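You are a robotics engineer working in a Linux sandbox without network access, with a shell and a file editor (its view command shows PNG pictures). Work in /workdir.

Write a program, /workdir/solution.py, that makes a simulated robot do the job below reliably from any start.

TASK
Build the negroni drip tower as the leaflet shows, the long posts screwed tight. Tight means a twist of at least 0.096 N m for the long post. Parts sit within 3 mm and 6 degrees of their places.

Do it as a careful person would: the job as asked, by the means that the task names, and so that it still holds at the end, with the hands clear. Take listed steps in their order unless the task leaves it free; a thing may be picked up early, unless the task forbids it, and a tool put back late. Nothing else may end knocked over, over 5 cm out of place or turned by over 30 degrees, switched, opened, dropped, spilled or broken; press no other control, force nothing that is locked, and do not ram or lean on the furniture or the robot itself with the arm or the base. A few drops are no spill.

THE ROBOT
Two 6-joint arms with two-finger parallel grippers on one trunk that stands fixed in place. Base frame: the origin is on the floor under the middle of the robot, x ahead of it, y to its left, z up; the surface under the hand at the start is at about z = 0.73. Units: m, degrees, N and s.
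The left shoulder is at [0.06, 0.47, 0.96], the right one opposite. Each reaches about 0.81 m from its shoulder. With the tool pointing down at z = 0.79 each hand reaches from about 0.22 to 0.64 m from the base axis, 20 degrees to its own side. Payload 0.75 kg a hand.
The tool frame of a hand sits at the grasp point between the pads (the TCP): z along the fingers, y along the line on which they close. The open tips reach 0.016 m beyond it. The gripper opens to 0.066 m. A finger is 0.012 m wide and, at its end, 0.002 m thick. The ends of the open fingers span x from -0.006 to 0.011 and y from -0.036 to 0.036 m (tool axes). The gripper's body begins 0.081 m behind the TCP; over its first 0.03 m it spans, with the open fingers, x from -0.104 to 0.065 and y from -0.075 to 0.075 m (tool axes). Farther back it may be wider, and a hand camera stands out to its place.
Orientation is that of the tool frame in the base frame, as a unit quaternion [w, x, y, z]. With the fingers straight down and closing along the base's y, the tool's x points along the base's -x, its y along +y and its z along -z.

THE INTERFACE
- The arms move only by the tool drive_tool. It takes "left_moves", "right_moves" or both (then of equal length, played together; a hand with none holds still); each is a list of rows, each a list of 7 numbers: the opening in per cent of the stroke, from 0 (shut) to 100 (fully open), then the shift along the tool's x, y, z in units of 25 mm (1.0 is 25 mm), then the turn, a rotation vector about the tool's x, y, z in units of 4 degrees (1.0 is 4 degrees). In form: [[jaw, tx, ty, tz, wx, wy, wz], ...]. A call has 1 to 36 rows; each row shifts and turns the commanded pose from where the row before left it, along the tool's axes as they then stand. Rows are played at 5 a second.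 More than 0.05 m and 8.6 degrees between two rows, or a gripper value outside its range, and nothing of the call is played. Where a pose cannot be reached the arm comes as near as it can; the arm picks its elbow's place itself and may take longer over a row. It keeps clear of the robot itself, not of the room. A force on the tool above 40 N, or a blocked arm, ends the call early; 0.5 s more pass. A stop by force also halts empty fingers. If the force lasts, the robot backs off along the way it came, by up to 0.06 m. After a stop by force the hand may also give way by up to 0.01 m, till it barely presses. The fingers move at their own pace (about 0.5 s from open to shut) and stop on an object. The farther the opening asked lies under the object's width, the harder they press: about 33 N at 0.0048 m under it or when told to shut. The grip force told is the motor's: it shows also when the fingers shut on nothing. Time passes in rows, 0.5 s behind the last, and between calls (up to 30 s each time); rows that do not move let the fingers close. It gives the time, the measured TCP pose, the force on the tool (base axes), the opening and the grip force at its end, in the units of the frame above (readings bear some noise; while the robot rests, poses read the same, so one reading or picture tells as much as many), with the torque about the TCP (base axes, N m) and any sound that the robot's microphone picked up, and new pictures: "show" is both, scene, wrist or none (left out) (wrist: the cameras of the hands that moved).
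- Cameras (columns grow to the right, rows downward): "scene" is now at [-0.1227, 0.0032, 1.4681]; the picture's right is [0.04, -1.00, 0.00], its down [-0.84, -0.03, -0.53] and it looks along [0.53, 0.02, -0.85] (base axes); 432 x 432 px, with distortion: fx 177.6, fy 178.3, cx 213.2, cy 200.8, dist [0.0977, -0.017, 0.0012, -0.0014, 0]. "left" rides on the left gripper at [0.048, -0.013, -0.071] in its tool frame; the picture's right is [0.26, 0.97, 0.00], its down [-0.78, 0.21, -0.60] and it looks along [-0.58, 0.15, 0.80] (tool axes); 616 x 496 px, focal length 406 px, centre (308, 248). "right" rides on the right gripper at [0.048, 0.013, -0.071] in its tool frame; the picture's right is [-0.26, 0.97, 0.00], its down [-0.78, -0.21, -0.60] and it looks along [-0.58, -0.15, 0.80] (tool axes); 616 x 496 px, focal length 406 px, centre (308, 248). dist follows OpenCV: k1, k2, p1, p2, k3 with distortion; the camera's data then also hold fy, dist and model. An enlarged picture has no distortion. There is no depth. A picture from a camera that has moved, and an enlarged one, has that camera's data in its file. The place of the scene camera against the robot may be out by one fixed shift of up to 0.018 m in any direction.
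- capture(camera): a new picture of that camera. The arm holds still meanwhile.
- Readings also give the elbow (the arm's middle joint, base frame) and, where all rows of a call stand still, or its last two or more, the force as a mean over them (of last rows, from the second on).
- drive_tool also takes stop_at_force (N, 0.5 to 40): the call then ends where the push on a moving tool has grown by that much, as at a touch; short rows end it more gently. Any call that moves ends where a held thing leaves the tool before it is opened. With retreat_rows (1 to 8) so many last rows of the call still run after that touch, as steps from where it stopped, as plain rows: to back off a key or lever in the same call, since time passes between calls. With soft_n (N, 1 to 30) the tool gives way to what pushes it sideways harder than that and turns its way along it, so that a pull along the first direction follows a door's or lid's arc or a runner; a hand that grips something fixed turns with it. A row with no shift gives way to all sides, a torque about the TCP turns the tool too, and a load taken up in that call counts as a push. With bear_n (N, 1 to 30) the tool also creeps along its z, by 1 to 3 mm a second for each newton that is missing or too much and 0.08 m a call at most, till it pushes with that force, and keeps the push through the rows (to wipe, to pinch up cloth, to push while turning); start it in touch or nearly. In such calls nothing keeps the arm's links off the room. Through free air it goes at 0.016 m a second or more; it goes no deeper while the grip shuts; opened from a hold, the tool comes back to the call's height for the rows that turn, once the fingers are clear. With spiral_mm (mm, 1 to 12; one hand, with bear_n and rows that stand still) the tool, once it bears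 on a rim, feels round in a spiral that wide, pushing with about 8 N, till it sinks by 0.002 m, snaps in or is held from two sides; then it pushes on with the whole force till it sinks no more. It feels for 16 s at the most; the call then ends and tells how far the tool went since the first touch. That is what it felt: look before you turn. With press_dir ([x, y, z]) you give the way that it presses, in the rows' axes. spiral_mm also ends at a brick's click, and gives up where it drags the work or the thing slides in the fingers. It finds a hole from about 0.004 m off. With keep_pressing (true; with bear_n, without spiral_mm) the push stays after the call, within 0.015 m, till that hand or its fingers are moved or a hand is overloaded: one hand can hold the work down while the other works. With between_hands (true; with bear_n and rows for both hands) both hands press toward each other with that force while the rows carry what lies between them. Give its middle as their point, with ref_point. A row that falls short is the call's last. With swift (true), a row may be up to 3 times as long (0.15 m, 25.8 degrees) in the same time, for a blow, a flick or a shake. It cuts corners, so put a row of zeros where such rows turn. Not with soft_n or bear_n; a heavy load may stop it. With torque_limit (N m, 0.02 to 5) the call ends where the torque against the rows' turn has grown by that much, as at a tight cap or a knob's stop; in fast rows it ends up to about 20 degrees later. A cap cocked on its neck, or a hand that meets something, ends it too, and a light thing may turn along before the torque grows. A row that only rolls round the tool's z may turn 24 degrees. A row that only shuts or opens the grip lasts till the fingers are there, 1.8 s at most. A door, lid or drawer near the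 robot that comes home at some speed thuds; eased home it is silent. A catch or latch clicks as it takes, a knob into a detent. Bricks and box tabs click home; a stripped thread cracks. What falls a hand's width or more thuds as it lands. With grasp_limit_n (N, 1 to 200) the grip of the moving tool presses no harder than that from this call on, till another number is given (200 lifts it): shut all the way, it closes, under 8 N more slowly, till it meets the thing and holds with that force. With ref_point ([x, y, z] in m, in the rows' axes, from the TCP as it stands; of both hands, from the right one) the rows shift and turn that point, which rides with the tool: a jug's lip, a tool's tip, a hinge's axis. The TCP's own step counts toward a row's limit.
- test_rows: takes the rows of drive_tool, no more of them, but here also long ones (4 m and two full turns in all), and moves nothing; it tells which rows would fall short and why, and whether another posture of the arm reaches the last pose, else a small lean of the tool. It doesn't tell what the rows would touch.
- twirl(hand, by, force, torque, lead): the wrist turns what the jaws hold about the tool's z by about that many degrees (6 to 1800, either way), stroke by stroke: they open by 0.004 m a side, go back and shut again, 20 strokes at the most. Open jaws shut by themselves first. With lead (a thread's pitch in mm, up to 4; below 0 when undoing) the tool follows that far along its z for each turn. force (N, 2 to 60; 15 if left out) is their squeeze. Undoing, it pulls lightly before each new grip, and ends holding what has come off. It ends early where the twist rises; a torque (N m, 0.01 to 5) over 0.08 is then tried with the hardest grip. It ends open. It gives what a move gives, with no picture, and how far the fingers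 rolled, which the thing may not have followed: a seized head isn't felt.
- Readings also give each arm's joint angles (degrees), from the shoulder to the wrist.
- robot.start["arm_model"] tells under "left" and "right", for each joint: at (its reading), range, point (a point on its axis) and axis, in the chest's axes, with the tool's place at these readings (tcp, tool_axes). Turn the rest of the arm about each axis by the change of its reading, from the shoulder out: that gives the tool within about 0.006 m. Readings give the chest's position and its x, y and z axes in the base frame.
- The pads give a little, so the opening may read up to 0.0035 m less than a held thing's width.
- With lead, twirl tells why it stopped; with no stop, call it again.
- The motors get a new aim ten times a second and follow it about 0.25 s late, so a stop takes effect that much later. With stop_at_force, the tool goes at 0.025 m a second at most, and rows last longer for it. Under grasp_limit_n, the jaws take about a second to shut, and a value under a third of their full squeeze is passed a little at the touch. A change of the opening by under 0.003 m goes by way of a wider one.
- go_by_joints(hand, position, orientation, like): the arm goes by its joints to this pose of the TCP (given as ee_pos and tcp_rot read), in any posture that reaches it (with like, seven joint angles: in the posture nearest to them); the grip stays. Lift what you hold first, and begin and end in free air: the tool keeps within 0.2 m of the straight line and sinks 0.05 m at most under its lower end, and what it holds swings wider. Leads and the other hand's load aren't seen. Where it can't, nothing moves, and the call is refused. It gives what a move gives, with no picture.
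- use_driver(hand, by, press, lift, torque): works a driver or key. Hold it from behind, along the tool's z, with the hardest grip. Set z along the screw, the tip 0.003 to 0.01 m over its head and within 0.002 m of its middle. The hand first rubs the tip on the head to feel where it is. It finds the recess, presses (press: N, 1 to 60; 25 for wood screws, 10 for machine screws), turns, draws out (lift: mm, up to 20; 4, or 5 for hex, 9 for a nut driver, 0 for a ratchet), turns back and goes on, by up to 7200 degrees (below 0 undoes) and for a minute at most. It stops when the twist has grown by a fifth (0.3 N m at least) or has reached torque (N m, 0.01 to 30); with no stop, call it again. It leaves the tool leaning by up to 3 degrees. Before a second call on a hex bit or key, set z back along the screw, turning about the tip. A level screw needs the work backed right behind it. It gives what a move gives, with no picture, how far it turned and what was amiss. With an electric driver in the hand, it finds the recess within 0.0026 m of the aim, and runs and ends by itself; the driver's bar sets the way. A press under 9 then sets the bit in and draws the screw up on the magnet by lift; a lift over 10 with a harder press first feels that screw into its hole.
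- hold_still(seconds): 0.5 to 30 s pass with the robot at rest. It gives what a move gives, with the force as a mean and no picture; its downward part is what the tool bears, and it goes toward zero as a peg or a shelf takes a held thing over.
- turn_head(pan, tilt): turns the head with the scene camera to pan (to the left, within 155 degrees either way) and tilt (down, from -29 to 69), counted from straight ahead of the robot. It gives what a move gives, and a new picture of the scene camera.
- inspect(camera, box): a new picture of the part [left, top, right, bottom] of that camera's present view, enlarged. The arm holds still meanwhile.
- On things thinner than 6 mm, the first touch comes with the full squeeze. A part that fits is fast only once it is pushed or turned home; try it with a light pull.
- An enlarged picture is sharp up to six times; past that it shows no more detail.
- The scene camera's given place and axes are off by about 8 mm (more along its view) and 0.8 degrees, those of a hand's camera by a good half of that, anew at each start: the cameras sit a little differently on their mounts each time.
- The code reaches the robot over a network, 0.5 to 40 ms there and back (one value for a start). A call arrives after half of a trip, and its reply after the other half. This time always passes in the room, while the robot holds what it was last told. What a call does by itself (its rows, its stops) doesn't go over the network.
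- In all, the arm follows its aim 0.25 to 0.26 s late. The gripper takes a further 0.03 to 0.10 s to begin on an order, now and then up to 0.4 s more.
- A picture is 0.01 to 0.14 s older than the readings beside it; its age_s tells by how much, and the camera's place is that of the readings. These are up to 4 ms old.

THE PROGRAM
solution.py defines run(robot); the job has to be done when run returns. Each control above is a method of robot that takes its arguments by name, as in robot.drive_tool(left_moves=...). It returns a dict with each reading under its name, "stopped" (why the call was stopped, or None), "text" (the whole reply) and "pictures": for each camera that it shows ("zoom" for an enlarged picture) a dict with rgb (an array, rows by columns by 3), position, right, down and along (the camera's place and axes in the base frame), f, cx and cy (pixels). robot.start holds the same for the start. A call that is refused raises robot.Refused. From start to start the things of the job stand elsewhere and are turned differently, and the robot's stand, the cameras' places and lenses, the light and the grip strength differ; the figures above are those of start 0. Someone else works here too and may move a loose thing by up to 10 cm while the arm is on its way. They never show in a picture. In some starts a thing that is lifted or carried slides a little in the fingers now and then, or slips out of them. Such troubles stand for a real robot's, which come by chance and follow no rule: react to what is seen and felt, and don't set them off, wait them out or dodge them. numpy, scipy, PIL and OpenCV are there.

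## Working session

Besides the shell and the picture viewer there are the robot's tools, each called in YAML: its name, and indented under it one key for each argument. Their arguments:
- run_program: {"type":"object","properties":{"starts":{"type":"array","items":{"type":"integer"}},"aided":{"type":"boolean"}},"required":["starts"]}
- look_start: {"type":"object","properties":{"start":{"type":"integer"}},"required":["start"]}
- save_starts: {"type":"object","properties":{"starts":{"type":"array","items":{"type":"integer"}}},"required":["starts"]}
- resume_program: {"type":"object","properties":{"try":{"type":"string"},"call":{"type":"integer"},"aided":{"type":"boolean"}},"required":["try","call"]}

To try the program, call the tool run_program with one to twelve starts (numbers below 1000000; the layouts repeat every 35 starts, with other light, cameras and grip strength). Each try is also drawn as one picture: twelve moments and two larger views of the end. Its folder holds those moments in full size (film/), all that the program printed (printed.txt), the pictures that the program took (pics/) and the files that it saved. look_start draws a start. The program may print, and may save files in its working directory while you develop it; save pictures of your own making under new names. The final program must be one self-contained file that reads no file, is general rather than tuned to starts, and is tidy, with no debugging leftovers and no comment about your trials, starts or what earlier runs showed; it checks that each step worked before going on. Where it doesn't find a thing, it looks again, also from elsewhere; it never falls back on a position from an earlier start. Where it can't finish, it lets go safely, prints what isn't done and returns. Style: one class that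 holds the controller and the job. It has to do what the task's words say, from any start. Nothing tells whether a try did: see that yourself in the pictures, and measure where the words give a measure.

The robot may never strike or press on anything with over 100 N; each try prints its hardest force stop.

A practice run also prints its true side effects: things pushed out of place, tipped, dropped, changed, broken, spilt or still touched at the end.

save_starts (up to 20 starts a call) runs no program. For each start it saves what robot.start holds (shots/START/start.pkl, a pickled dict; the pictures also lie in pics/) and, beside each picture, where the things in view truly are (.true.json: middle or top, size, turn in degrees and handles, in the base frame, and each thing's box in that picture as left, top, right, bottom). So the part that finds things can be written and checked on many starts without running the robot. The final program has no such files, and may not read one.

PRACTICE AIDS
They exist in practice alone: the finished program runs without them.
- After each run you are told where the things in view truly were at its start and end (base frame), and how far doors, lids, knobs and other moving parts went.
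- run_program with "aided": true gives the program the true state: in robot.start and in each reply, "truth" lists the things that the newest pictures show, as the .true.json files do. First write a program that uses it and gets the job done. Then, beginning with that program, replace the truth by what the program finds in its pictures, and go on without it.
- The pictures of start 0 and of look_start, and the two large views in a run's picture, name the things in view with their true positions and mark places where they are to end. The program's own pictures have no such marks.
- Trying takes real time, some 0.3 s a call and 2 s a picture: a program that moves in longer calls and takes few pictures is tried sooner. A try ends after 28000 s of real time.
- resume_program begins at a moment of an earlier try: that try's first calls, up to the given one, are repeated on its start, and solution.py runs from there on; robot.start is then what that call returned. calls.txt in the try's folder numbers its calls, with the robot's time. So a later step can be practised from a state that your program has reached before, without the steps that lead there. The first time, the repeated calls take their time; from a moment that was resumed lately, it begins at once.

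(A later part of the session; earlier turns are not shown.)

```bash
        """The convex bodies of an arm with their frames: fingers, hand, forearm, upper arm."""
        arm = self.arms[hand]
        q, gap = arm.q if q is None else q, arm.gap if gap is None else gap
        stand = shift(*self.mean[arm.stand])
        frames = [stand @ frame for frame in links(hand, q + self.mean[arm.offsets])]
        tool = frames[-1]
        return ([(finger, tool @ shift(y=side * gap / 2)) for finger, side in zip(FINGERS, (-1, 1))]
                + [(body, tool) for body in HAND] + [(FOREARM, frames[3] @ shift(z=-300)), (UPPER_ARM, frames[1])])

    def hidden(self, view, eye, points, name):
        """Which outline points of a thing lie behind an arm, another thing or the thing itself."""
        result = np.zeros(len(points), bool)
        for hand in SIDE:
            own = hand == view.camera
            for body, frame in self.bodies(hand)[:2 if own else None]:
                back = inverse(frame)
                result |= behind(body, apply(back, eye), apply(back, points), 1.0 if own else 3.0)
        rays = unit(eye - points)
        for other, thing in self.things.items():
            if thing.shape.glass:
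                continue
            frame = self.where(other)
            offset = apply(frame, thing.shape.centre) - points
            nearest = (offset * rays).sum(1)
            radius = thing.shape.radius + 1
            close = ~result & (nearest > -radius) & (norm(offset - nearest[:, None] * rays) < radius)
            if close.any():
                first = np.maximum(nearest[close] - radius, 0.9 if other == name else 3.0)
                depths = first[:, None] + np.linspace(0, 1, 56) ** 1.3 * (nearest[close] + radius - first)[:, None]
                probes = points[close, None] + depths[..., None] * rays[close, None]
                for piece in thing.shape.pieces:
                    inside = distance_to(piece, apply(inverse(frame @ piece.frame), probes)).min(1)
                    result[close] |= inside < (-0.4 if other == name else 0.4)
        return result

    def outline(self, view, name, frame=None, occlusion=True):
        """Points on the visible edges of a thing, in its own frame, with their tangents."""
        thing, camera = self.things[name], self.locate_camera(view.camera)[0]
        frame = self.where(name) if frame is None else frame
        eye = camera[:3, 3]
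        scale = view.f / norm(apply(frame, thing.shape.centre) - eye)
        step = max(3.0 / scale, thing.shape.radius / 28, 1.2)
        parts = []
        for piece in thing.shape.pieces:
            edges = turned_edges if piece.round else board_edges
            for points, tangents, band in edges(piece, apply(inverse(frame @ piece.frame), eye), step):
                parts.append(np.c_[apply(piece.frame, points), tangents @ piece.frame[:3, :3].T,
                                   np.full(len(points), band)])
        parts = np.vstack(parts)
        if occlusion:
            world = apply(frame, parts[:, :3])
            pixels = project(view, camera, world)
            keep = (pixels > 3).all(1) & (pixels < np.array(view.image.shape[1::-1]) - 4).all(1)
            keep &= ((world - eye) @ camera[:3, 2] > 20) & ~self.hidden(view, eye, world, name)
            parts = parts[keep]
        return Record(name=name, points=parts[:, :3], tangents=parts[:, 3:6], bands=parts[:, 6] > 0, scale=scale)

    def trace(self, view, outline):
        """An outline's pixels and normals, their motion with a nudge of the thing, and that nudge's unknowns."""
        camera, camera_change = self.locate_camera(view.camera)
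        frame, change = self.locate(outline.name)
        relative = inverse(camera) @ frame
        local = apply(relative, outline.points)
        lens = np.zeros((len(local), 2, 3))
        lens[:, 0, 0] = lens[:, 1, 1] = 1
        lens[:, :, 2] = -local[:, :2] / local[:, 2:]
        lens = lens * (view.f / local[:, 2])[:, None, None] @ relative[:3, :3]
        tangents = unit(np.einsum("nij,nj->ni", lens, outline.tangents))
        arms = outline.points - self.things[outline.name].shape.centre
        motion = np.concatenate([np.cross(arms[:, None], lens), lens], axis=2)
        centre = frame @ shift(*self.things[outline.name].shape.centre)
        return Record(pixels=local[:, :2] / local[:, 2:] * view.f + view.centre, normals=tangents[:, ::-1] * (1, -1),
                      motion=motion, change=adjoint(inverse(centre)) @ (change - camera_change))

    def search(self, view, outlines):
        """Moves the estimate, within its uncertainty, to where the outlines best meet the picture's edges."""
        traces = [self.trace(view, outline) for outline in outlines]
        change = np.vstack([trace.change for trace in traces])
        variances, ways = np.linalg.eigh(change @ self.covariance @ change.T)
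        ways = ways[:, variances > 1e-12] / np.sqrt(variances[variances > 1e-12])
        states = self.covariance @ change.T @ ways
        stride = 1 + sum(len(outline.points) for outline in outlines) // 400
        moves = np.vstack([trace.motion @ (trace.change @ states) for trace in traces])[::stride]
        pixels = np.vstack([trace.pixels for trace in traces])[::stride]
        planes = np.concatenate([map_index(trace.normals, outline.bands)
                                 for trace, outline in zip(traces, outlines)])[::stride]
        _, sizes, axes = np.linalg.svd(moves.reshape(-1, moves.shape[2]) / np.sqrt(len(moves)), full_matrices=False)
        if sizes[0] < 0.7:
            return
        axes, sizes = axes[sizes > 0.3], sizes[sizes > 0.3]
        moves, states = (moves @ axes.T).astype(np.float32), states @ axes.T
        margin = 3.5 * norm(sizes) + 20
        low = np.maximum(pixels.min(0) - margin, 0).astype(int)
        high = np.minimum(pixels.max(0) + margin, view.image.shape[1::-1]).astype(int)
        maps = edge_maps(view.image[low[1]:high[1], low[0]:high[0]], BAND * outlines[0].scale)
        radius = 2.0 ** np.clip(np.round(np.log2(sizes[0] / 5)), 0, 3)
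        guesses = self.random.normal(size=(int(np.clip(400 * sizes[0], 1000, 9000)), len(sizes))) * 1.25
        guesses[0] = 0
        while radius >= 1:
            field = np.pad(spread(maps, radius), ((0, 0), (1, 1), (1, 1)))
            for reach in (1.0, 0.6, 0.35):
                at = (pixels - low + 1.5).astype(np.float32) + np.tensordot(guesses.astype(np.float32), moves, (1, 2))
                at = np.clip(at, 0, high - low + 1).astype(np.int32)
                scores = field[planes, at[..., 1], at[..., 0]].mean(1) - 0.003 * (guesses ** 2).sum(1)
                best = guesses[np.argsort(-scores)[:int(20 * radius)]]
                steps = self.random.normal(size=(900, len(sizes))) * np.minimum(reach * radius * 1.3 / sizes, 0.7)
                guesses = np.vstack([best, best[self.random.integers(len(best), size=900)] + steps])
            radius /= 2
        self.mean = self.mean + states @ best[0]

    def refine(self, view, outlines, prior, window):
        """One step of the filter from the edges near the outlines. Gives the covariance and each one's support."""
        changes, weights, pulls, support = [], [], [], {}
        for outline in outlines:
            trace = self.trace(view, outline)
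            offsets, strength = find_edges(view.image, trace.pixels, trace.normals, outline.bands,
                                           BAND * outline.scale, window + int(outline.scale / 3))
            tolerance = max(0.3 * window, 0.25 * outline.scale)
            weight = np.clip((strength - 0.025) / 0.05, 0, 1) / (1 + (offsets / tolerance) ** 2) ** 2
            support[outline.name] = np.mean((strength > 0.04) & (np.abs(offsets) < max(1.1, 0.45 * outline.scale)))
            weight *= min(1.0, 80 / len(weight)) / max(0.6, 0.2 * outline.scale) ** 2
            rows = np.einsum("ni,nij->nj", trace.normals, trace.motion)
            information = rows.T @ (rows * weight[:, None])
            floor = np.linalg.inv(np.eye(6) + information @ np.diag(np.square(MODEL_ERROR)))
            changes.append(trace.change)
            weights.append(floor @ information)
            pulls.append(floor @ rows.T @ (weight * offsets))
        change, weight = np.vstack(changes), block_diag(*weights)
        gain = self.covariance @ change.T @ np.linalg.inv(np.eye(len(change))
                                                          + weight @ change @ self.covariance @ change.T)
        self.mean = prior + gain @ (np.concatenate(pulls) + weight @ change @ (self.mean - prior))
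        covariance = self.covariance - gain @ weight @ change @ self.covariance
        return (covariance + covariance.T) / 2, support

    def observe(self, view, names, least=0.42):
        """Fits things to a view together. Gives their support: None where too little of them can be seen."""
        prior = self.mean.copy()

        def outlines_of(names):
            return [o for o in (self.outline(view, name) for name in names) if len(o.points) >= 22]

        outlines = outlines_of(names)
        result = dict.fromkeys(names)
        if outlines:
            self.search(view, outlines)
            outlines = outlines_of(names)
        while outlines:
            for window in (3, 3, 2, 2):
                covariance, support = self.refine(view, outlines, prior, window)
            result.update(support)
            if min(support.values()) >= least:
                self.covariance = covariance
                return result
            outlines = [outline for outline in outlines if support[outline.name] >= least]
        self.mean = prior
        return result
EOF
python3 - <<'EOF'
s=open('a_geometry.py').read()
s=s.replace("from scipy.spatial import ConvexHull","from scipy.linalg import block_diag\nfrom scipy.spatial import ConvexHull")
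s=s.replace("UP = np.array([0.0, 0.0, 1.0])\n","UP = np.array([0.0, 0.0, 1.0])\nBAND = 1.4\nJITTER = [0.06 * DEG] * 3 + [0.2] * 3\nMODEL_ERROR = [0.1 * DEG] * 3 + [0.12] * 3\n")
open('a_geometry.py','w').write(s)
EOF
cat > ../dev/lib.py <<'EOF'
import glob,pickle,sys,time,json
for _f in sorted(glob.glob('/workdir/src/[a-z]_*.py')): pass
exec(compile(''.join(open(f).read() for f in sorted(glob.glob('/workdir/src/[a-y]_*.py'))),'/tmp/all.py','exec'))
open('/tmp/all.py','w').write(''.join(open(f).read() for f in sorted(glob.glob('/workdir/src/[a-y]_*.py'))))
from plot import grid,plot
np.set_printoptions(precision=2,suppress=True,linewidth=220)
KIND={'tower base':'base','copper funnel':'funnel','infusion chamber':'chamber','peel basket':'basket','drip spreader':'spreader','drip valve':'valve','reservoir lid':'lid'}
def truthposes(truth):
    out={};n={}
    for t in truth:
        k=KIND.get(t['name'],t['name'])
        if k not in SHAPES: continue
        name=k
        if k in('long post','short post','finial'): n[k]=n.get(k,0)+1;name=f'{k} {n[k]}'
        T=shift(t['centre'][0]*1e3,t['centre'][1]*1e3,t['foot_top_z'][0]*1e3)@turn(2,t['yaw']*DEG)
        if k=='valve': T=T@turn(2,-np.pi/2)@shift(-5.5)
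        out[name]=T
    return out
def draw(b,view,names,gamma=.7,zoom=1):
    im=cv2.resize((255*(view.rgb/255.)**gamma).astype(np.uint8),None,fx=zoom,fy=zoom,interpolation=cv2.INTER_CUBIC)
    for n in names:
        o=b.outline(view,n)
        if len(o.points)==0: continue
        for u,bd in zip(b.trace(view,o).pixels,o.bands): cv2.circle(im,tuple(((u+.5)*zoom*16-8).astype(int)),13,(255,0,255) if bd else (0,255,255),-1,cv2.LINE_AA,4)
    return im
def calstr(b):
    return '\n'.join(f"{h} off {b.mean[a.offsets]/DEG} stand {b.mean[a.stand]} mount {b.mean[a.mount[:3]]/DEG} {b.mean[a.mount[3:]]}" for h,a in b.arms.items())+f"\nscene {b.mean[b.scene.mount[:3]]/DEG} {b.mean[b.scene.mount[3:]]}"
EOF
cd ../dev; cat > t1.py <<'EOF'
from lib import *
st=pickle.load(open('../shots/0/start.pkl','rb'))
b=TowerBuilder(Record(start=st))
print(CAMERA_ON_HAND['left'])
TR=truthposes(json.load(open('../shots/0/pics/000_scene.true.json'))['things']+[dict(name='finial',centre=[.343,.152,.743],foot_top_z=[.73],yaw=0)])
for n,T in TR.items(): b.put(n,T,[1e-4,1e-4,.4*DEG,.4,.4,.3])
L=pickle.load(open('../runs/004_start0/log.pkl','rb'));ims=[]
for i,(h,T,r) in enumerate(L):
    if i%2: continue
    for a in b.arms.values(): b.forget(a.jitter,JITTER)
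    v=b.take(r)[h];t=time.time()
    s=b.observe(v,['base','dark shelf','pale shelf','basket','spreader','lid','funnel'])
    s2=b.observe(v,[n for n in TR if n not in s])
    print(i,h,'%.2fs'%(time.time()-t),{k[:9]:round(float(x),2) for k,x in {**s,**s2}.items() if x is not None})
    if i in(0,4,10,36,40,46): ims.append(draw(b,v,TR))
print(calstr(b));grid(ims,3)
for n in TR: print(n,b.mean[b.things[n].index[3:]],end='; ')
pickle.dump((b.mean,b.covariance,TR),open('/tmp/cal0.pkl','wb'))
EOF
python3 t1.py
```

```text
[[  0.26  -0.78  -0.58  48.04]
 [  0.97   0.21   0.15 -12.74]
 [  0.    -0.6    0.8  -71.  ]
 [  0.     0.     0.     1.  ]]
0 left 0.66s {'base': 0.96, 'basket': 0.71, 'funnel': 0.79, 'flask': 0.18, 'finial 2': 0.48}
2 left 0.27s {'base': 0.93, 'spreader': 0.82, 'finial 1': 0.44, 'reservoir': 0.7}
4 left 0.23s {'base': 0.86, 'dark shel': 0.89, 'pale shel': 0.84, 'spreader': 0.77, 'funnel': 0.52, 'reservoir': 0.39, 'finial 2': 0.46}
6 left 0.25s {'base': 0.63, 'dark shel': 0.71, 'pale shel': 0.85, 'funnel': 0.53, 'finial 2': 0.55}
8 left 0.24s {'base': 0.77, 'dark shel': 0.78, 'pale shel': 0.88, 'basket': 0.61, 'spreader': 0.88, 'funnel': 0.51, 'short pos': 0.88, 'reservoir': 0.74, 'long post': 0.93, 'finial 2': 0.49}
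10 left 0.15s {'base': 0.85, 'dark shel': 0.94, 'pale shel': 0.77, 'spreader': 0.6, 'funnel': 0.46, 'short pos': 0.93, 'finial 1': 0.47, 'reservoir': 0.49, 'long post': 1.0, 'finial 2': 0.48}
12 left 0.16s {'base': 0.79, 'basket': 0.69, 'spreader': 0.67, 'finial 1': 0.47, 'flask': 0.15, 'chamber': 0.65, 'reservoir': 0.45}
14 left 0.16s {'base': 0.85, 'basket': 0.7, 'spreader': 0.8, 'lid': 0.54, 'finial 1': 0.49, 'flask': 0.37, 'chamber': 0.65, 'valve': 0.46, 'reservoir': 0.56}
16 left 0.21s {'base': 0.87, 'spreader': 0.82, 'funnel': 0.59, 'short pos': 1.0, 'finial 1': 0.45, 'reservoir': 0.73, 'finial 2': 0.45}
18 left 0.16s {'base': 0.9, 'dark shel': 0.88, 'spreader': 0.79, 'short pos': 0.87, 'finial 1': 0.48, 'reservoir': 0.67, 'long post': 0.87}
20 left 0.16s {'base': 0.81, 'basket': 0.45, 'spreader': 0.86, 'funnel': 0.38, 'short pos': 0.91, 'finial 1': 0.49, 'flask': 0.53, 'chamber': 0.76, 'reservoir': 0.81}
22 left 0.15s {'base': 0.79, 'basket': 0.8, 'spreader': 0.85, 'lid': 0.74, 'funnel': 0.74, 'finial 1': 0.49, 'flask': 0.52, 'chamber': 0.78, 'reservoir': 0.82}
24 left 0.17s {'base': 0.83, 'basket': 0.8, 'spreader': 0.82, 'lid': 0.78, 'funnel': 0.56, 'finial 1': 0.52, 'flask': 0.4, 'chamber': 0.73, 'valve': 0.48, 'finial 2': 0.49}
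26 left 0.18s {'base': 0.82, 'pale shel': 0.86, 'basket': 0.84, 'spreader': 0.88, 'funnel': 0.65, 'short pos': 0.89, 'finial 1': 0.5, 'chamber': 0.8, 'reservoir': 0.74, 'long post': 0.86, 'finial 2': 0.19}
28 left 0.18s {'base': 0.78, 'dark shel': 0.7, 'pale shel': 0.88, 'spreader': 0.86, 'funnel': 0.63, 'short pos': 0.85, 'reservoir': 0.8, 'long post': 0.88, 'finial 2': 0.6}
30 left 0.16s {'base': 0.79, 'dark shel': 0.75, 'pale shel': 0.84, 'spreader': 0.81, 'funnel': 0.56, 'short pos': 0.83, 'chamber': 0.47, 'reservoir': 0.64, 'long post': 0.87, 'finial 2': 0.49}
32 left 0.14s {'base': 0.8, 'dark shel': 0.74, 'pale shel': 0.88, 'spreader': 0.86, 'funnel': 0.6, 'short pos': 0.89, 'finial 1': 0.56, 'chamber': 0.78, 'reservoir': 0.75, 'finial 2': 0.46}
34 left 0.15s {'base': 0.86, 'basket': 0.7, 'spreader': 0.81, 'lid': 0.75, 'funnel': 0.73, 'finial 1': 0.56, 'flask': 0.41, 'chamber': 0.76, 'reservoir': 0.9, 'finial 2': 0.18}
36 right 0.54s {'base': 0.66, 'basket': 0.47, 'funnel': 0.62, 'finial 1': 0.75, 'flask': 0.49, 'chamber': 0.8, 'finial 2': 0.61}
38 right 0.21s {'base': 0.82, 'dark shel': 0.88, 'pale shel': 0.91, 'funnel': 0.75, 'short pos': 0.98, 'reservoir': 0.89, 'long post': 0.87, 'finial 2': 0.67}
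40 right 0.22s {'base': 0.83, 'pale shel': 0.89, 'basket': 0.58, 'spreader': 0.93, 'funnel': 0.76, 'short pos': 0.98, 'reservoir': 0.88, 'long post': 0.88, 'finial 2': 0.93}
42 right 0.22s {'base': 0.81, 'dark shel': 0.85, 'basket': 0.73, 'funnel': 0.8, 'finial 2': 0.66}
44 right 0.20s {'base': 0.91, 'dark shel': 0.9, 'pale shel': 0.97, 'basket': 0.5, 'spreader': 0.92, 'funnel': 0.72, 'short pos': 0.98, 'finial 1': 0.74, 'flask': 0.62, 'chamber': 0.75, 'reservoir': 0.84, 'long post': 0.93, 'finial 2': 0.9}
46 right 0.18s {'base': 0.86, 'dark shel': 0.9, 'pale shel': 0.97, 'basket': 0.39, 'spreader': 0.92, 'funnel': 0.63, 'short pos': 0.94, 'flask': 0.55, 'reservoir': 0.86, 'long post': 0.84, 'finial 2': 0.84}
48 right 0.17s {'base': 0.78, 'dark shel': 0.82, 'pale shel': 0.94, 'spreader': 0.87, 'finial 1': 0.63, 'flask': 0.07, 'chamber': 0.52, 'reservoir': 0.75, 'finial 2': 0.79}
50 right 0.14s {'base': 0.88, 'dark shel': 0.94, 'pale shel': 0.98, 'basket': 0.65, 'funnel': 0.8, 'flask': 0.69, 'chamber': 0.69, 'finial 2': 0.86}
52 right 0.15s {'base': 0.96, 'dark shel': 0.92, 'pale shel': 0.88, 'basket': 0.66, 'spreader': 0.89, 'funnel': 0.71, 'finial 1': 0.8, 'flask': 0.54, 'chamber': 0.72, 'reservoir': 0.77, 'long post': 0.96, 'finial 2': 0.82}
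54 right 0.18s {'base': 0.93, 'basket': 0.51, 'spreader': 0.92, 'finial 1': 0.87, 'flask': 0.45, 'chamber': 0.69, 'reservoir': 0.84}
56 right 0.15s {'base': 0.87, 'dark shel': 0.92, 'pale shel': 0.95, 'basket': 0.48, 'funnel': 0.71, 'short pos': 1.0, 'finial 1': 0.72, 'flask': 0.5, 'chamber': 0.83, 'long post': 0.87, 'finial 2': 0.78}
58 right 0.15s {'base': 0.59, 'spreader': 0.92, 'short pos': 0.92, 'finial 1': 0.59, 'reservoir': 0.85, 'long post': 0.88}
60 right 0.15s {'base': 0.86, 'dark shel': 0.92, 'pale shel': 0.89, 'spreader': 0.86, 'short pos': 0.95, 'finial 1': 0.7, 'chamber': 0.64, 'reservoir': 0.89, 'long post': 0.87, 'finial 2': 0.85}
62 right 0.14s {'base': 0.82, 'pale shel': 0.86, 'spreader': 0.86, 'short pos': 0.98, 'reservoir': 0.84, 'long post': 0.77}
64 right 0.13s {'basket': 0.55, 'spreader': 0.86, 'funnel': 0.76, 'finial 1': 0.86, 'flask': 0.39, 'chamber': 0.85, 'reservoir': 0.85, 'finial 2': 0.87}
66 right 0.15s {'base': 0.99, 'dark shel': 1.0, 'pale shel': 0.85, 'basket': 0.5, 'spreader': 0.89, 'funnel': 0.71, 'short pos': 0.92, 'flask': 0.52, 'reservoir': 0.79, 'long post': 0.9, 'finial 2': 0.84}
68 right 0.16s {'base': 0.91, 'dark shel': 0.92, 'pale shel': 0.92, 'basket': 0.52, 'spreader': 0.91, 'funnel': 0.71, 'short pos': 0.93, 'chamber': 0.74, 'reservoir': 0.87, 'long post': 0.89, 'finial 2': 0.84}
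70 right 0.15s {'base': 0.63, 'pale shel': 0.87, 'spreader': 0.89, 'short pos': 0.98, 'reservoir': 0.81, 'long post': 0.88, 'finial 2': 0.7}
left off [ 0.9   0.11  0.21 -2.63 -0.51  0.42] stand [ 0.33 -0.84  0.95] mount [ 0.18  0.01 -0.05] [1.48 2.31 5.11]
right off [-0.89  0.11 -0.33  2.56  2.76 -2.03] stand [ 6.77 -0.76  2.18] mount [-0.3   0.23  0.08] [-1.25  2.53  2.04]
scene [0. 0. 0.] [0. 0. 0.]
base [ 0.19  0.15 -0.29]; short post 1 [0.08 0.9  0.08]; short post 2 [ 0.17  1.04 -0.03]; finial 1 [ 0.45  0.05 -0.46]; dark shelf [-0.39 -0.18 -0.03]; pale shelf [ 0.28 -0.17  0.17]; flask [0.28 0.46 0.11]; funnel [-0.16  0.38 -0.23]; chamber [0.29 0.04 0.18]; basket [-0.28 -0.42  0.36]; spreader [ 0.41  0.12 -0.03]; valve [-0.25 -0.15  0.04]; reservoir [-0.67 -0.23 -0.1 ]; lid [-0.27  0.04  0.04]; long post 1 [ 0.67 -0.2   0.36]; long post 2 [ 0.27 -0.01  0.24]; finial 2 [-0.57  0.12 -0.42]; 
```

```bash
cd /workdir && ls -la . src dev runs && wc -l src/*
```

```text
.:
total 40
drwxr-xr-x  8 agent agent 4096 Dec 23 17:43 .
drwxr-xr-x 22 root  root  4096 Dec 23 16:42 ..
drwxr-xr-x  2 agent agent 4096 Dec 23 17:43 dev
drwxr-xr-x  2 agent agent 4096 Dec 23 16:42 pics
drwxr-xr-x  9 agent agent 4096 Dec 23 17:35 runs
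drwxr-xr-x 22 agent agent 4096 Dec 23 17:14 shots
-rw-r--r--  1 agent agent 4061 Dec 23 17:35 solution.py
drwxr-xr-x  2 agent agent 4096 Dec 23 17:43 src
drwxr-xr-x  3 agent agent 4096 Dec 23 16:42 start0

dev:
total 96
drwxr-xr-x 2 agent agent 4096 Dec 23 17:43 .
drwxr-xr-x 8 agent agent 4096 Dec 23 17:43 ..
-rw-r--r-- 1 agent agent 2596 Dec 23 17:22 cal1.py
-rw-r--r-- 1 agent agent 2701 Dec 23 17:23 cal2.py
-rw-r--r-- 1 agent agent 2787 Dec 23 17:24 cal2b.py
-rw-r--r-- 1 agent agent  981 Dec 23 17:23 cal3.py
-rw-r--r-- 1 agent agent 2043 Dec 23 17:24 cal4.py
-rw-r--r-- 1 agent agent 2436 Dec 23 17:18 e1.py
-rw-r--r-- 1 agent agent 1144 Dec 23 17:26 e2.py
-rw-r--r-- 1 agent agent 3840 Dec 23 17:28 e3.py
-rw-r--r-- 1 agent agent 1642 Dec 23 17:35 e4.py
-rw-r--r-- 1 agent agent 1966 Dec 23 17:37 fing.py
-rw-r--r-- 1 agent agent  512 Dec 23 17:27 fr1.py
-rw-r--r-- 1 agent agent  303 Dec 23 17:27 fr2.py
-rw-r--r-- 1 agent agent 1023 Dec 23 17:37 grip2.py
-rw-r--r-- 1 agent agent 2419 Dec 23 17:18 kin.py
-rw-r--r-- 1 agent agent 1677 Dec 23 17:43 lib.py
-rw-r--r-- 1 agent agent 1108 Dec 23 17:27 plot.py
-rw-r--r-- 1 agent agent 1675 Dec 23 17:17 pnp0.py
-rw-r--r-- 1 agent agent 1525 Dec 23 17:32 prof.py
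-rw-r--r-- 1 agent agent  747 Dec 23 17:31 show3.py
-rw-r--r-- 1 agent agent  337 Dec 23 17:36 show4.py
-rw-r--r-- 1 agent agent 1006 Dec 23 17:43 t1.py
-rw-r--r-- 1 agent agent 2482 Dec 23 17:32 vis.py

runs:
total 36
drwxr-xr-x 9 agent agent 4096 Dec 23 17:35 .
drwxr-xr-x 8 agent agent 4096 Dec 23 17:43 ..
drwxr-xr-x 3 agent agent 4096 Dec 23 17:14 002_start1
drwxr-xr-x 4 agent agent 4096 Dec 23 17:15 003_start0
drwxr-xr-x 4 agent agent 4096 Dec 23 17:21 004_start0
drwxr-xr-x 4 agent agent 4096 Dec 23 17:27 005_start0
drwxr-xr-x 4 agent agent 4096 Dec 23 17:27 005_start5
drwxr-xr-x 4 agent agent 4096 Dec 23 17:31 006_start0
drwxr-xr-x 4 agent agent 4096 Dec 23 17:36 007_start0

src:
total 44
drwxr-xr-x 2 agent agent  4096 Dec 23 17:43 .
drwxr-xr-x 8 agent agent  4096 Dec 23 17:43 ..
-rw-r--r-- 1 agent agent 14208 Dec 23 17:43 a_geometry.py
-rw-r--r-- 1 agent agent 19187 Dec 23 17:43 b_sight.py
  303 src/a_geometry.py
  347 src/b_sight.py
  650 total
```

```bash
cd /workdir && cat src/a_geometry.py
```

```text
"""Builds the negroni drip tower.

Lengths are in millimetres and angles in radians unless a name says otherwise.
Poses are 4 x 4 matrices. One Kalman filter holds the errors of the arms and
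cameras together with the poses of all things; it is fed by fitting the outlines
of the known shapes to the pictures.
"""
import itertools
from types import SimpleNamespace as Record

import cv2
import numpy as np
from scipy.linalg import block_diag
from scipy.spatial import ConvexHull
from scipy.spatial.transform import Rotation

DEG = np.pi / 180
TABLE = 730.0
SIDE = {"left": -1, "right": 1}
UP = np.array([0.0, 0.0, 1.0])
BAND = 1.4
JITTER = [0.06 * DEG] * 3 + [0.2] * 3
MODEL_ERROR = [0.1 * DEG] * 3 + [0.12] * 3


# ---------------------------------------------------------------- geometry

def pose(rotation=np.eye(3), position=(0, 0, 0)):
    result = np.eye(4)
    result[:3, :3], result[:3, 3] = rotation, position
    return result


def shift(x=0.0, y=0.0, z=0.0):
    return pose(position=(x, y, z))


def turn(axis, angle):
    """A rotation about the x, y or z axis (0, 1, 2)."""
    i, j = (axis + 1) % 3, (axis + 2) % 3
    result = np.eye(4)
    result[i, i] = result[j, j] = np.cos(angle)
    result[j, i] = np.sin(angle)
    result[i, j] = -result[j, i]
    return result


def nudge(vector):
    """The pose given by a rotation vector and a shift."""
    return pose(cv2.Rodrigues(np.asarray(vector[:3], float))[0], vector[3:])


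def inverse(frame):
    return pose(frame[:3, :3].T, -frame[:3, :3].T @ frame[:3, 3])


def apply(frame, points):
    return np.asarray(points) @ frame[:3, :3].T + frame[:3, 3]


def adjoint(frame):
    """Turns a small nudge in this frame's axes into a twist of the world."""
    rotation, (x, y, z) = frame[:3, :3], frame[:3, 3]
    result = np.zeros((6, 6))
    result[:3, :3] = result[3:, 3:] = rotation
    result[3:, :3] = np.array([[0, -z, y], [z, 0, -x], [-y, x, 0]]) @ rotation
    return result


def rotation_between(a, b):
    """The rotation vector, in world axes, that takes pose a to pose b."""
    return Rotation.from_matrix(b[:3, :3] @ a[:3, :3].T).as_rotvec()


def between(a, b, part):
    step = Rotation.from_rotvec(rotation_between(a, b) * part).as_matrix()
    return pose(step @ a[:3, :3], a[:3, 3] + part * (b[:3, 3] - a[:3, 3]))


def norm(vectors):
    return np.linalg.norm(vectors, axis=-1)


def unit(vectors):
    return vectors / np.maximum(norm(vectors), 1e-9)[..., None]


def wrap(angle, period=2 * np.pi):
    return (angle + period / 2) % period - period / 2


def yaw_of(frame):
    return np.arctan2(frame[1, 0], frame[0, 0])


def tilt_of(frame):
    return np.arccos(np.clip(frame[2, 2], -1, 1))


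def hull(points):
    """A convex body, as its corners and its bounding planes."""
    points = np.array(points, float)
    body = ConvexHull(points)
    return Record(corners=points[body.vertices], planes=np.unique(body.equations.round(5), axis=0))


def cuboid(xs, ys, zs):
    return hull(list(itertools.product(xs, ys, zs)))


# ---------------------------------------------------------------- the arms

REACH = 199.7
JOINT_LOW = np.array([-100, -95, 24, -115, 14, -168]) * DEG
JOINT_HIGH = np.array([100, 64, 165, 115, 120, 168]) * DEG
OPEN = 66.0
PAD_X, PAD_TIP = 3.5, 16.0
FINGERS = [hull([(x, side * y, z) for z, xs, ys in ((16, (-2, 9), (0, 2)), (-35, (-10.5, 23), (0, 19)),
                                                    (-81, (-17, 30), (0, 38))) for x in xs for y in ys])
           for side in (-1, 1)]
HAND = [cuboid((-30, 32), (-75, 75), (-114, -81)), cuboid((-104, -30), (-25, 25), (-140, -81)),
        cuboid((32, 65), (-28, 28), (-100, -69)), cuboid((-32, 32), (-38, 38), (-215, -114))]
FOREARM = cuboid((-32, 32), (-42, 42), (-25, 325))
UPPER_ARM = cuboid((-35, 90), (-50, 50), (0, 335))
CAMERA_ON_HAND = {hand: turn(2, side * 14.85 * DEG) @ shift(49.7, 0, -71) @ turn(1, -36.64 * DEG) @ turn(2, np.pi / 2)
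                  for hand, side in SIDE.items()}


def links(hand, q):
    """The frames behind each of the six joints; the last is the tool's."""
    side = SIDE[hand]
    steps = (shift(60, -470 * side, 960) @ turn(2, side * q[0]), turn(1, q[1]), shift(60, 0, 300) @ turn(1, q[2]),
             shift(z=300) @ turn(2, side * q[3]), turn(1, q[4]), shift(z=REACH) @ turn(2, side * q[5]))
    return list(itertools.accumulate(steps, np.matmul))


def joints_for(hand, tool):
    """Joint angles, elbow up, that come as near to this tool pose as the arm's length allows."""
    side = SIDE[hand]
    wrist = tool[:3, 3] - REACH * tool[:3, 2] - (60, -470 * side, 960)
    upper, lower, crank = np.hypot(60, 300), 300.0, np.arctan2(60, 300)
    bend = np.arccos(np.clip((wrist @ wrist - upper ** 2 - lower ** 2) / (2 * upper * lower), -1, 1))
    bearing = np.arctan2(wrist[1], wrist[0])
    line = np.arctan2(np.hypot(wrist[0], wrist[1]), wrist[2])
    shoulder = line - np.arctan2(lower * np.sin(bend), upper + lower * np.cos(bend)) - crank
    rest = (turn(2, bearing) @ turn(1, shoulder + bend + crank)).T @ tool
    return np.array([side * bearing, shoulder, bend + crank, side * np.arctan2(rest[1, 2], rest[0, 2]),
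                     np.arccos(np.clip(rest[2, 2], -1, 1)), side * np.arctan2(rest[2, 1], -rest[2, 0])])


def joint_room(q):
    """How far the nearest joint is from the end of its usable range."""
    return min((q - JOINT_LOW).min(), (JOINT_HIGH - q).min())


# ---------------------------------------------------------------- shapes

GRID = 0.25


def turned(profile, creases=(), bands=None, frame=np.eye(4)):
    """A solid of revolution. Creases are visible circles (radius, height); glass has painted bands."""
    profile = np.array(profile, float)
    radius, height = profile.max(0)
    section = np.vstack([profile, profile[::-1] * (-1, 1)])
    filled = np.zeros((int((height + 16) / GRID), int((radius + 16) / GRID)), np.uint8)
    cv2.fillPoly(filled, [np.round((section + 8) / GRID).astype(np.int32)], 1)
    field = (cv2.distanceTransform(1 - filled, cv2.DIST_L2, 3) - cv2.distanceTransform(filled, cv2.DIST_L2, 3)) * GRID
    return Record(round=True, profile=profile, creases=creases, bands=bands, field=field, frame=frame)


def board(length, width, height, holes=(), frame=np.eye(4)):
    """A box lying along x, with holes (x, radius, chamfer) along its middle line."""
    return Record(round=False, size=np.array([length, width, height], float), holes=holes, bands=None, frame=frame)


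def ring(radius, height, step, x=0.0):
    angles = np.linspace(0, 2 * np.pi, max(10, int(2 * np.pi * radius / step)), endpoint=False)
    cos, sin = np.cos(angles), np.sin(angles)
    return np.c_[x + radius * cos, radius * sin, 0 * cos + height], np.c_[-sin, cos, 0 * cos]


def stroke(start, end, step):
    start, end = np.array(start, float), np.array(end, float)
    count = max(1, int(norm(end - start) / step))
    parts = (np.arange(count)[:, None] + 0.5) / count
    return start + parts * (end - start), np.tile(unit(end - start), (count, 1))


def turned_edges(piece, eye, step):
    """Yields points, tangents and whether they are painted bands, as seen from the eye."""
    profile, glass = piece.profile, piece.bands is not None
    normals = unit(np.diff(profile, axis=0)[:, ::-1] * (1, -1))
    distance, bearing = np.hypot(eye[0], eye[1]), np.arctan2(eye[1], eye[0])

    def facing(normal, points):
        outward = unit(points * (1, 1, 0))
        return ((normal[0] * outward + normal[1] * UP) * unit(eye - points)).sum(1)

    for radius, height in piece.creases:
        yield *ring(radius, height, step), False
    for radius, height in piece.bands or ():
        points, tangents = ring(radius, height, step)
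        near = facing((1, 0), points) > -0.1
        yield points[near], tangents[near], True
    for k, ((r0, z0), (r1, z1), normal) in enumerate(zip(profile, profile[1:], normals)):
        if r0 > 0 and not glass:
            points, tangents = ring(r0, z0, step)
            outline = facing(normals[k - 1], points) * facing(normal, points) < 0
            if (r0, z0) not in piece.creases:
                yield points[outline], tangents[outline], False
        if normal[0] > 0.3 and z1 - z0 > 2.5:
            cosine = (r0 - normal[1] / normal[0] * (eye[2] - z0)) / max(distance, 1e-6)
            for angle in bearing + np.arccos(cosine) * np.array([-1, 1]) if abs(cosine) < 1 else ():
                cos, sin = np.cos(angle), np.sin(angle)
                yield *stroke((r0 * cos, r0 * sin, z0), (r1 * cos, r1 * sin, z1), step * (1.5 if glass else 0.7)), False


def board_edges(piece, eye, step):
    length, width, height = piece.size
    corners = np.array([(1, 1), (-1, 1), (-1, -1), (1, -1)]) * (length / 2, width / 2)
    seen = [eye[1] > width / 2, eye[0] < -length / 2, eye[1] < -width / 2, eye[0] > length / 2]
    for k in range(4):
        a, b = corners[k], corners[(k + 1) % 4]
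        yield *stroke((*a, height), (*b, height), step), False
        if seen[k]:
            yield *stroke((*a, 0), (*b, 0), 2 * step), False
        if seen[k] != seen[k - 1]:
            yield *stroke((*a, 0), (*a, height), step), False
    for x, radius, chamfer in piece.holes if eye[2] > height else ():
        yield *ring(radius + chamfer, height, 0.7 * step, x), False


def distance_to(piece, points):
    """Signed distance from points (in the piece's frame) to the piece; only small values are exact."""
    if piece.round:
        rows, columns = piece.field.shape
        row = np.clip((points[..., 2] + 8) / GRID + 0.5, 0, rows - 1).astype(int)
        column = np.minimum((np.hypot(points[..., 0], points[..., 1]) + 8) / GRID + 0.5, columns - 1).astype(int)
        return piece.field[row, column]
    result = (np.abs(points - (0, 0, piece.size[2] / 2)) - piece.size / 2).max(-1)
    for x, radius, _ in piece.holes:
        result = np.maximum(result, radius - np.hypot(points[..., 0] - x, points[..., 1]))
    return result


def skin(piece, step=5.0):
    """Points spread over the piece's outside."""
    if piece.round:
        top = int(piece.profile[:, 1].argmax()) + 2
        outer = piece.profile[:top]
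        levels = [a + t * (b - a) for a, b in zip(outer, outer[1:])
                  for t in np.linspace(0, 1, int(norm(b - a) / step) + 1, endpoint=False)] + [outer[-1]]
        points = np.vstack([ring(radius, height, step)[0] for radius, height in levels])
    else:
        spacing = step * (1.4 if piece.size.max() < 260 else 3)
        axes = [np.linspace(0, 1, int(size / spacing) + 2) for size in piece.size]
        grid = np.array(list(itertools.product(*axes)))
        points = (grid[((grid == 0) | (grid == 1)).any(1)] - (0.5, 0.5, 0)) * piece.size
    return apply(piece.frame, points)


def shape(*pieces, grip=None):
    """A thing's shape. Grip is (width, lowest height for the fingertips, top of the gripped band)."""
    points = np.vstack([skin(piece) for piece in pieces])
    centre = (points.min(0) + points.max(0)) / 2
    return Record(pieces=pieces, skin=points, centre=centre, radius=norm(points - centre).max(), grip=grip,
                  height=points[:, 2].max(), round=pieces[0].round, glass=pieces[0].bands is not None)


SPAN = 66.0
SHAPES = {
    "base": shape(board(200, 120, 26, [(-SPAN, 4.2, 0.6), (0, 28, 0.5), (SPAN, 4.2, 0.6)])),
    "dark shelf": shape(board(168, 54, 10, [(-SPAN, 5.5, 0.7), (0, 18, 0.7), (SPAN, 5.5, 0.7)]), grip=(54, -3, 10)),
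    "pale shelf": shape(board(168, 54, 10, [(-SPAN, 5.5, 0.7), (0, 7, 0.7), (SPAN, 5.5, 0.7)]), grip=(54, -3, 10)),
    "long post": shape(turned([(0, 0), (4, 0), (4, 12), (10.3, 12), (10.3, 126), (9.5, 127), (4.8, 127), (4.8, 148),
                               (3, 150), (0, 150)], [(10.3, 12), (10.3, 126), (4.8, 148)]), grip=(20.6, 97, 126)),
    "short post": shape(turned([(0, 13), (5, 13), (5, 0), (10.3, 0), (10.3, 76), (9.5, 77), (4.8, 77), (4.8, 96),
                                (3, 98), (0, 98)], [(10.3, 0), (10.3, 17), (10.3, 76), (4.8, 96)]), grip=(20.6, 50, 76)),
    "finial": shape(turned([(0, 13), (5, 13), (5, 0), (9, 0), (9, 19.5), (6.7, 24), (3, 26), (0, 26)],
                           [(9, 0), (9, 13)]), grip=(18, 4, 19.5)),
    "funnel": shape(turned([(0, 0), (8, 0), (8, 12), (15.5, 12), (15.5, 31.5), (15, 32), (12.5, 32), (12.5, 20),
                            (5, 18), (5, 5), (0, 5)], [(15.5, 31.5), (12.5, 32), (5, 18)]), grip=(31, 14, 31.5)),
    "basket": shape(turned([(0, 0), (20, 0), (20, 27), (23.7, 27), (23.7, 36.5), (23.2, 37), (17.5, 37), (16, 35.5),
                            (16, 28), (0, 28)], [(23.7, 36.5), (16, 35.5)]), grip=(47.4, 29.5, 36.5)),
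    "spreader": shape(turned([(0, 0), (15.5, 0), (15.5, 6), (23.5, 6), (23.5, 14), (22.5, 15), (0, 15)],
                             [(23.5, 14)]), grip=(47, 8, 14)),
    "valve": shape(turned([(0, 0), (6.5, 0), (6.5, 20), (14.7, 20), (14.7, 42.3), (14, 43), (12.5, 43), (10.5, 41),
                           (10.5, 30), (0, 30)], [(14.7, 42.3), (10.5, 41)]),
                   turned([(0, 0), (2, 0), (2, 7), (4.5, 7), (4.5, 11), (0, 11)], [(4.5, 11)],
                          frame=shift(14.5, 0, 33) @ turn(1, np.pi / 2)), grip=(29.4, 24, 42)),
    "lid": shape(turned([(0, 0), (23.5, 0), (23.5, 6), (27.7, 6), (27.7, 11), (26.7, 12), (7, 12), (7, 24.5),
                         (5.5, 26), (0, 26)], [(27.7, 11), (7, 12), (7, 24.5)]), grip=(14, 14.5, 24.5)),
    "flask": shape(turned([(0, 0), (27, 0), (27, 40), (24, 48), (12, 56), (12, 66), (9, 66), (0, 60)],
                          [(12, 66), (9.5, 66)], [(27.3, 13.5), (27.3, 24.5), (27.3, 35.5)]), grip=(54, 16, 40)),
    "chamber": shape(turned([(0, 0), (17.5, 0), (17.5, 21), (24, 21), (24, 57), (21, 57), (21, 22), (0, 22)],
                            [(24, 57), (21, 57)], [(24.3, 33.5), (24.3, 46.5)]), grip=(48, 33, 57)),
    "reservoir": shape(turned([(0, 0), (10, 0), (10, 13), (27, 24), (27, 61), (24, 61), (24, 25), (0, 15)],
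                              [(27, 61), (24, 61)], [(27.3, 33), (27.3, 42.5), (27.3, 52)]), grip=(54, 34, 61)),
    "rack": shape(board(240, 44, 22)),
    "long block": shape(board(230, 64, 28, [(-75, 9, 0), (0, 18, 0), (75, 10.5, 0)])),
    "small block": shape(board(60, 60, 28, [(0, 7.5, 0)])),
}
```

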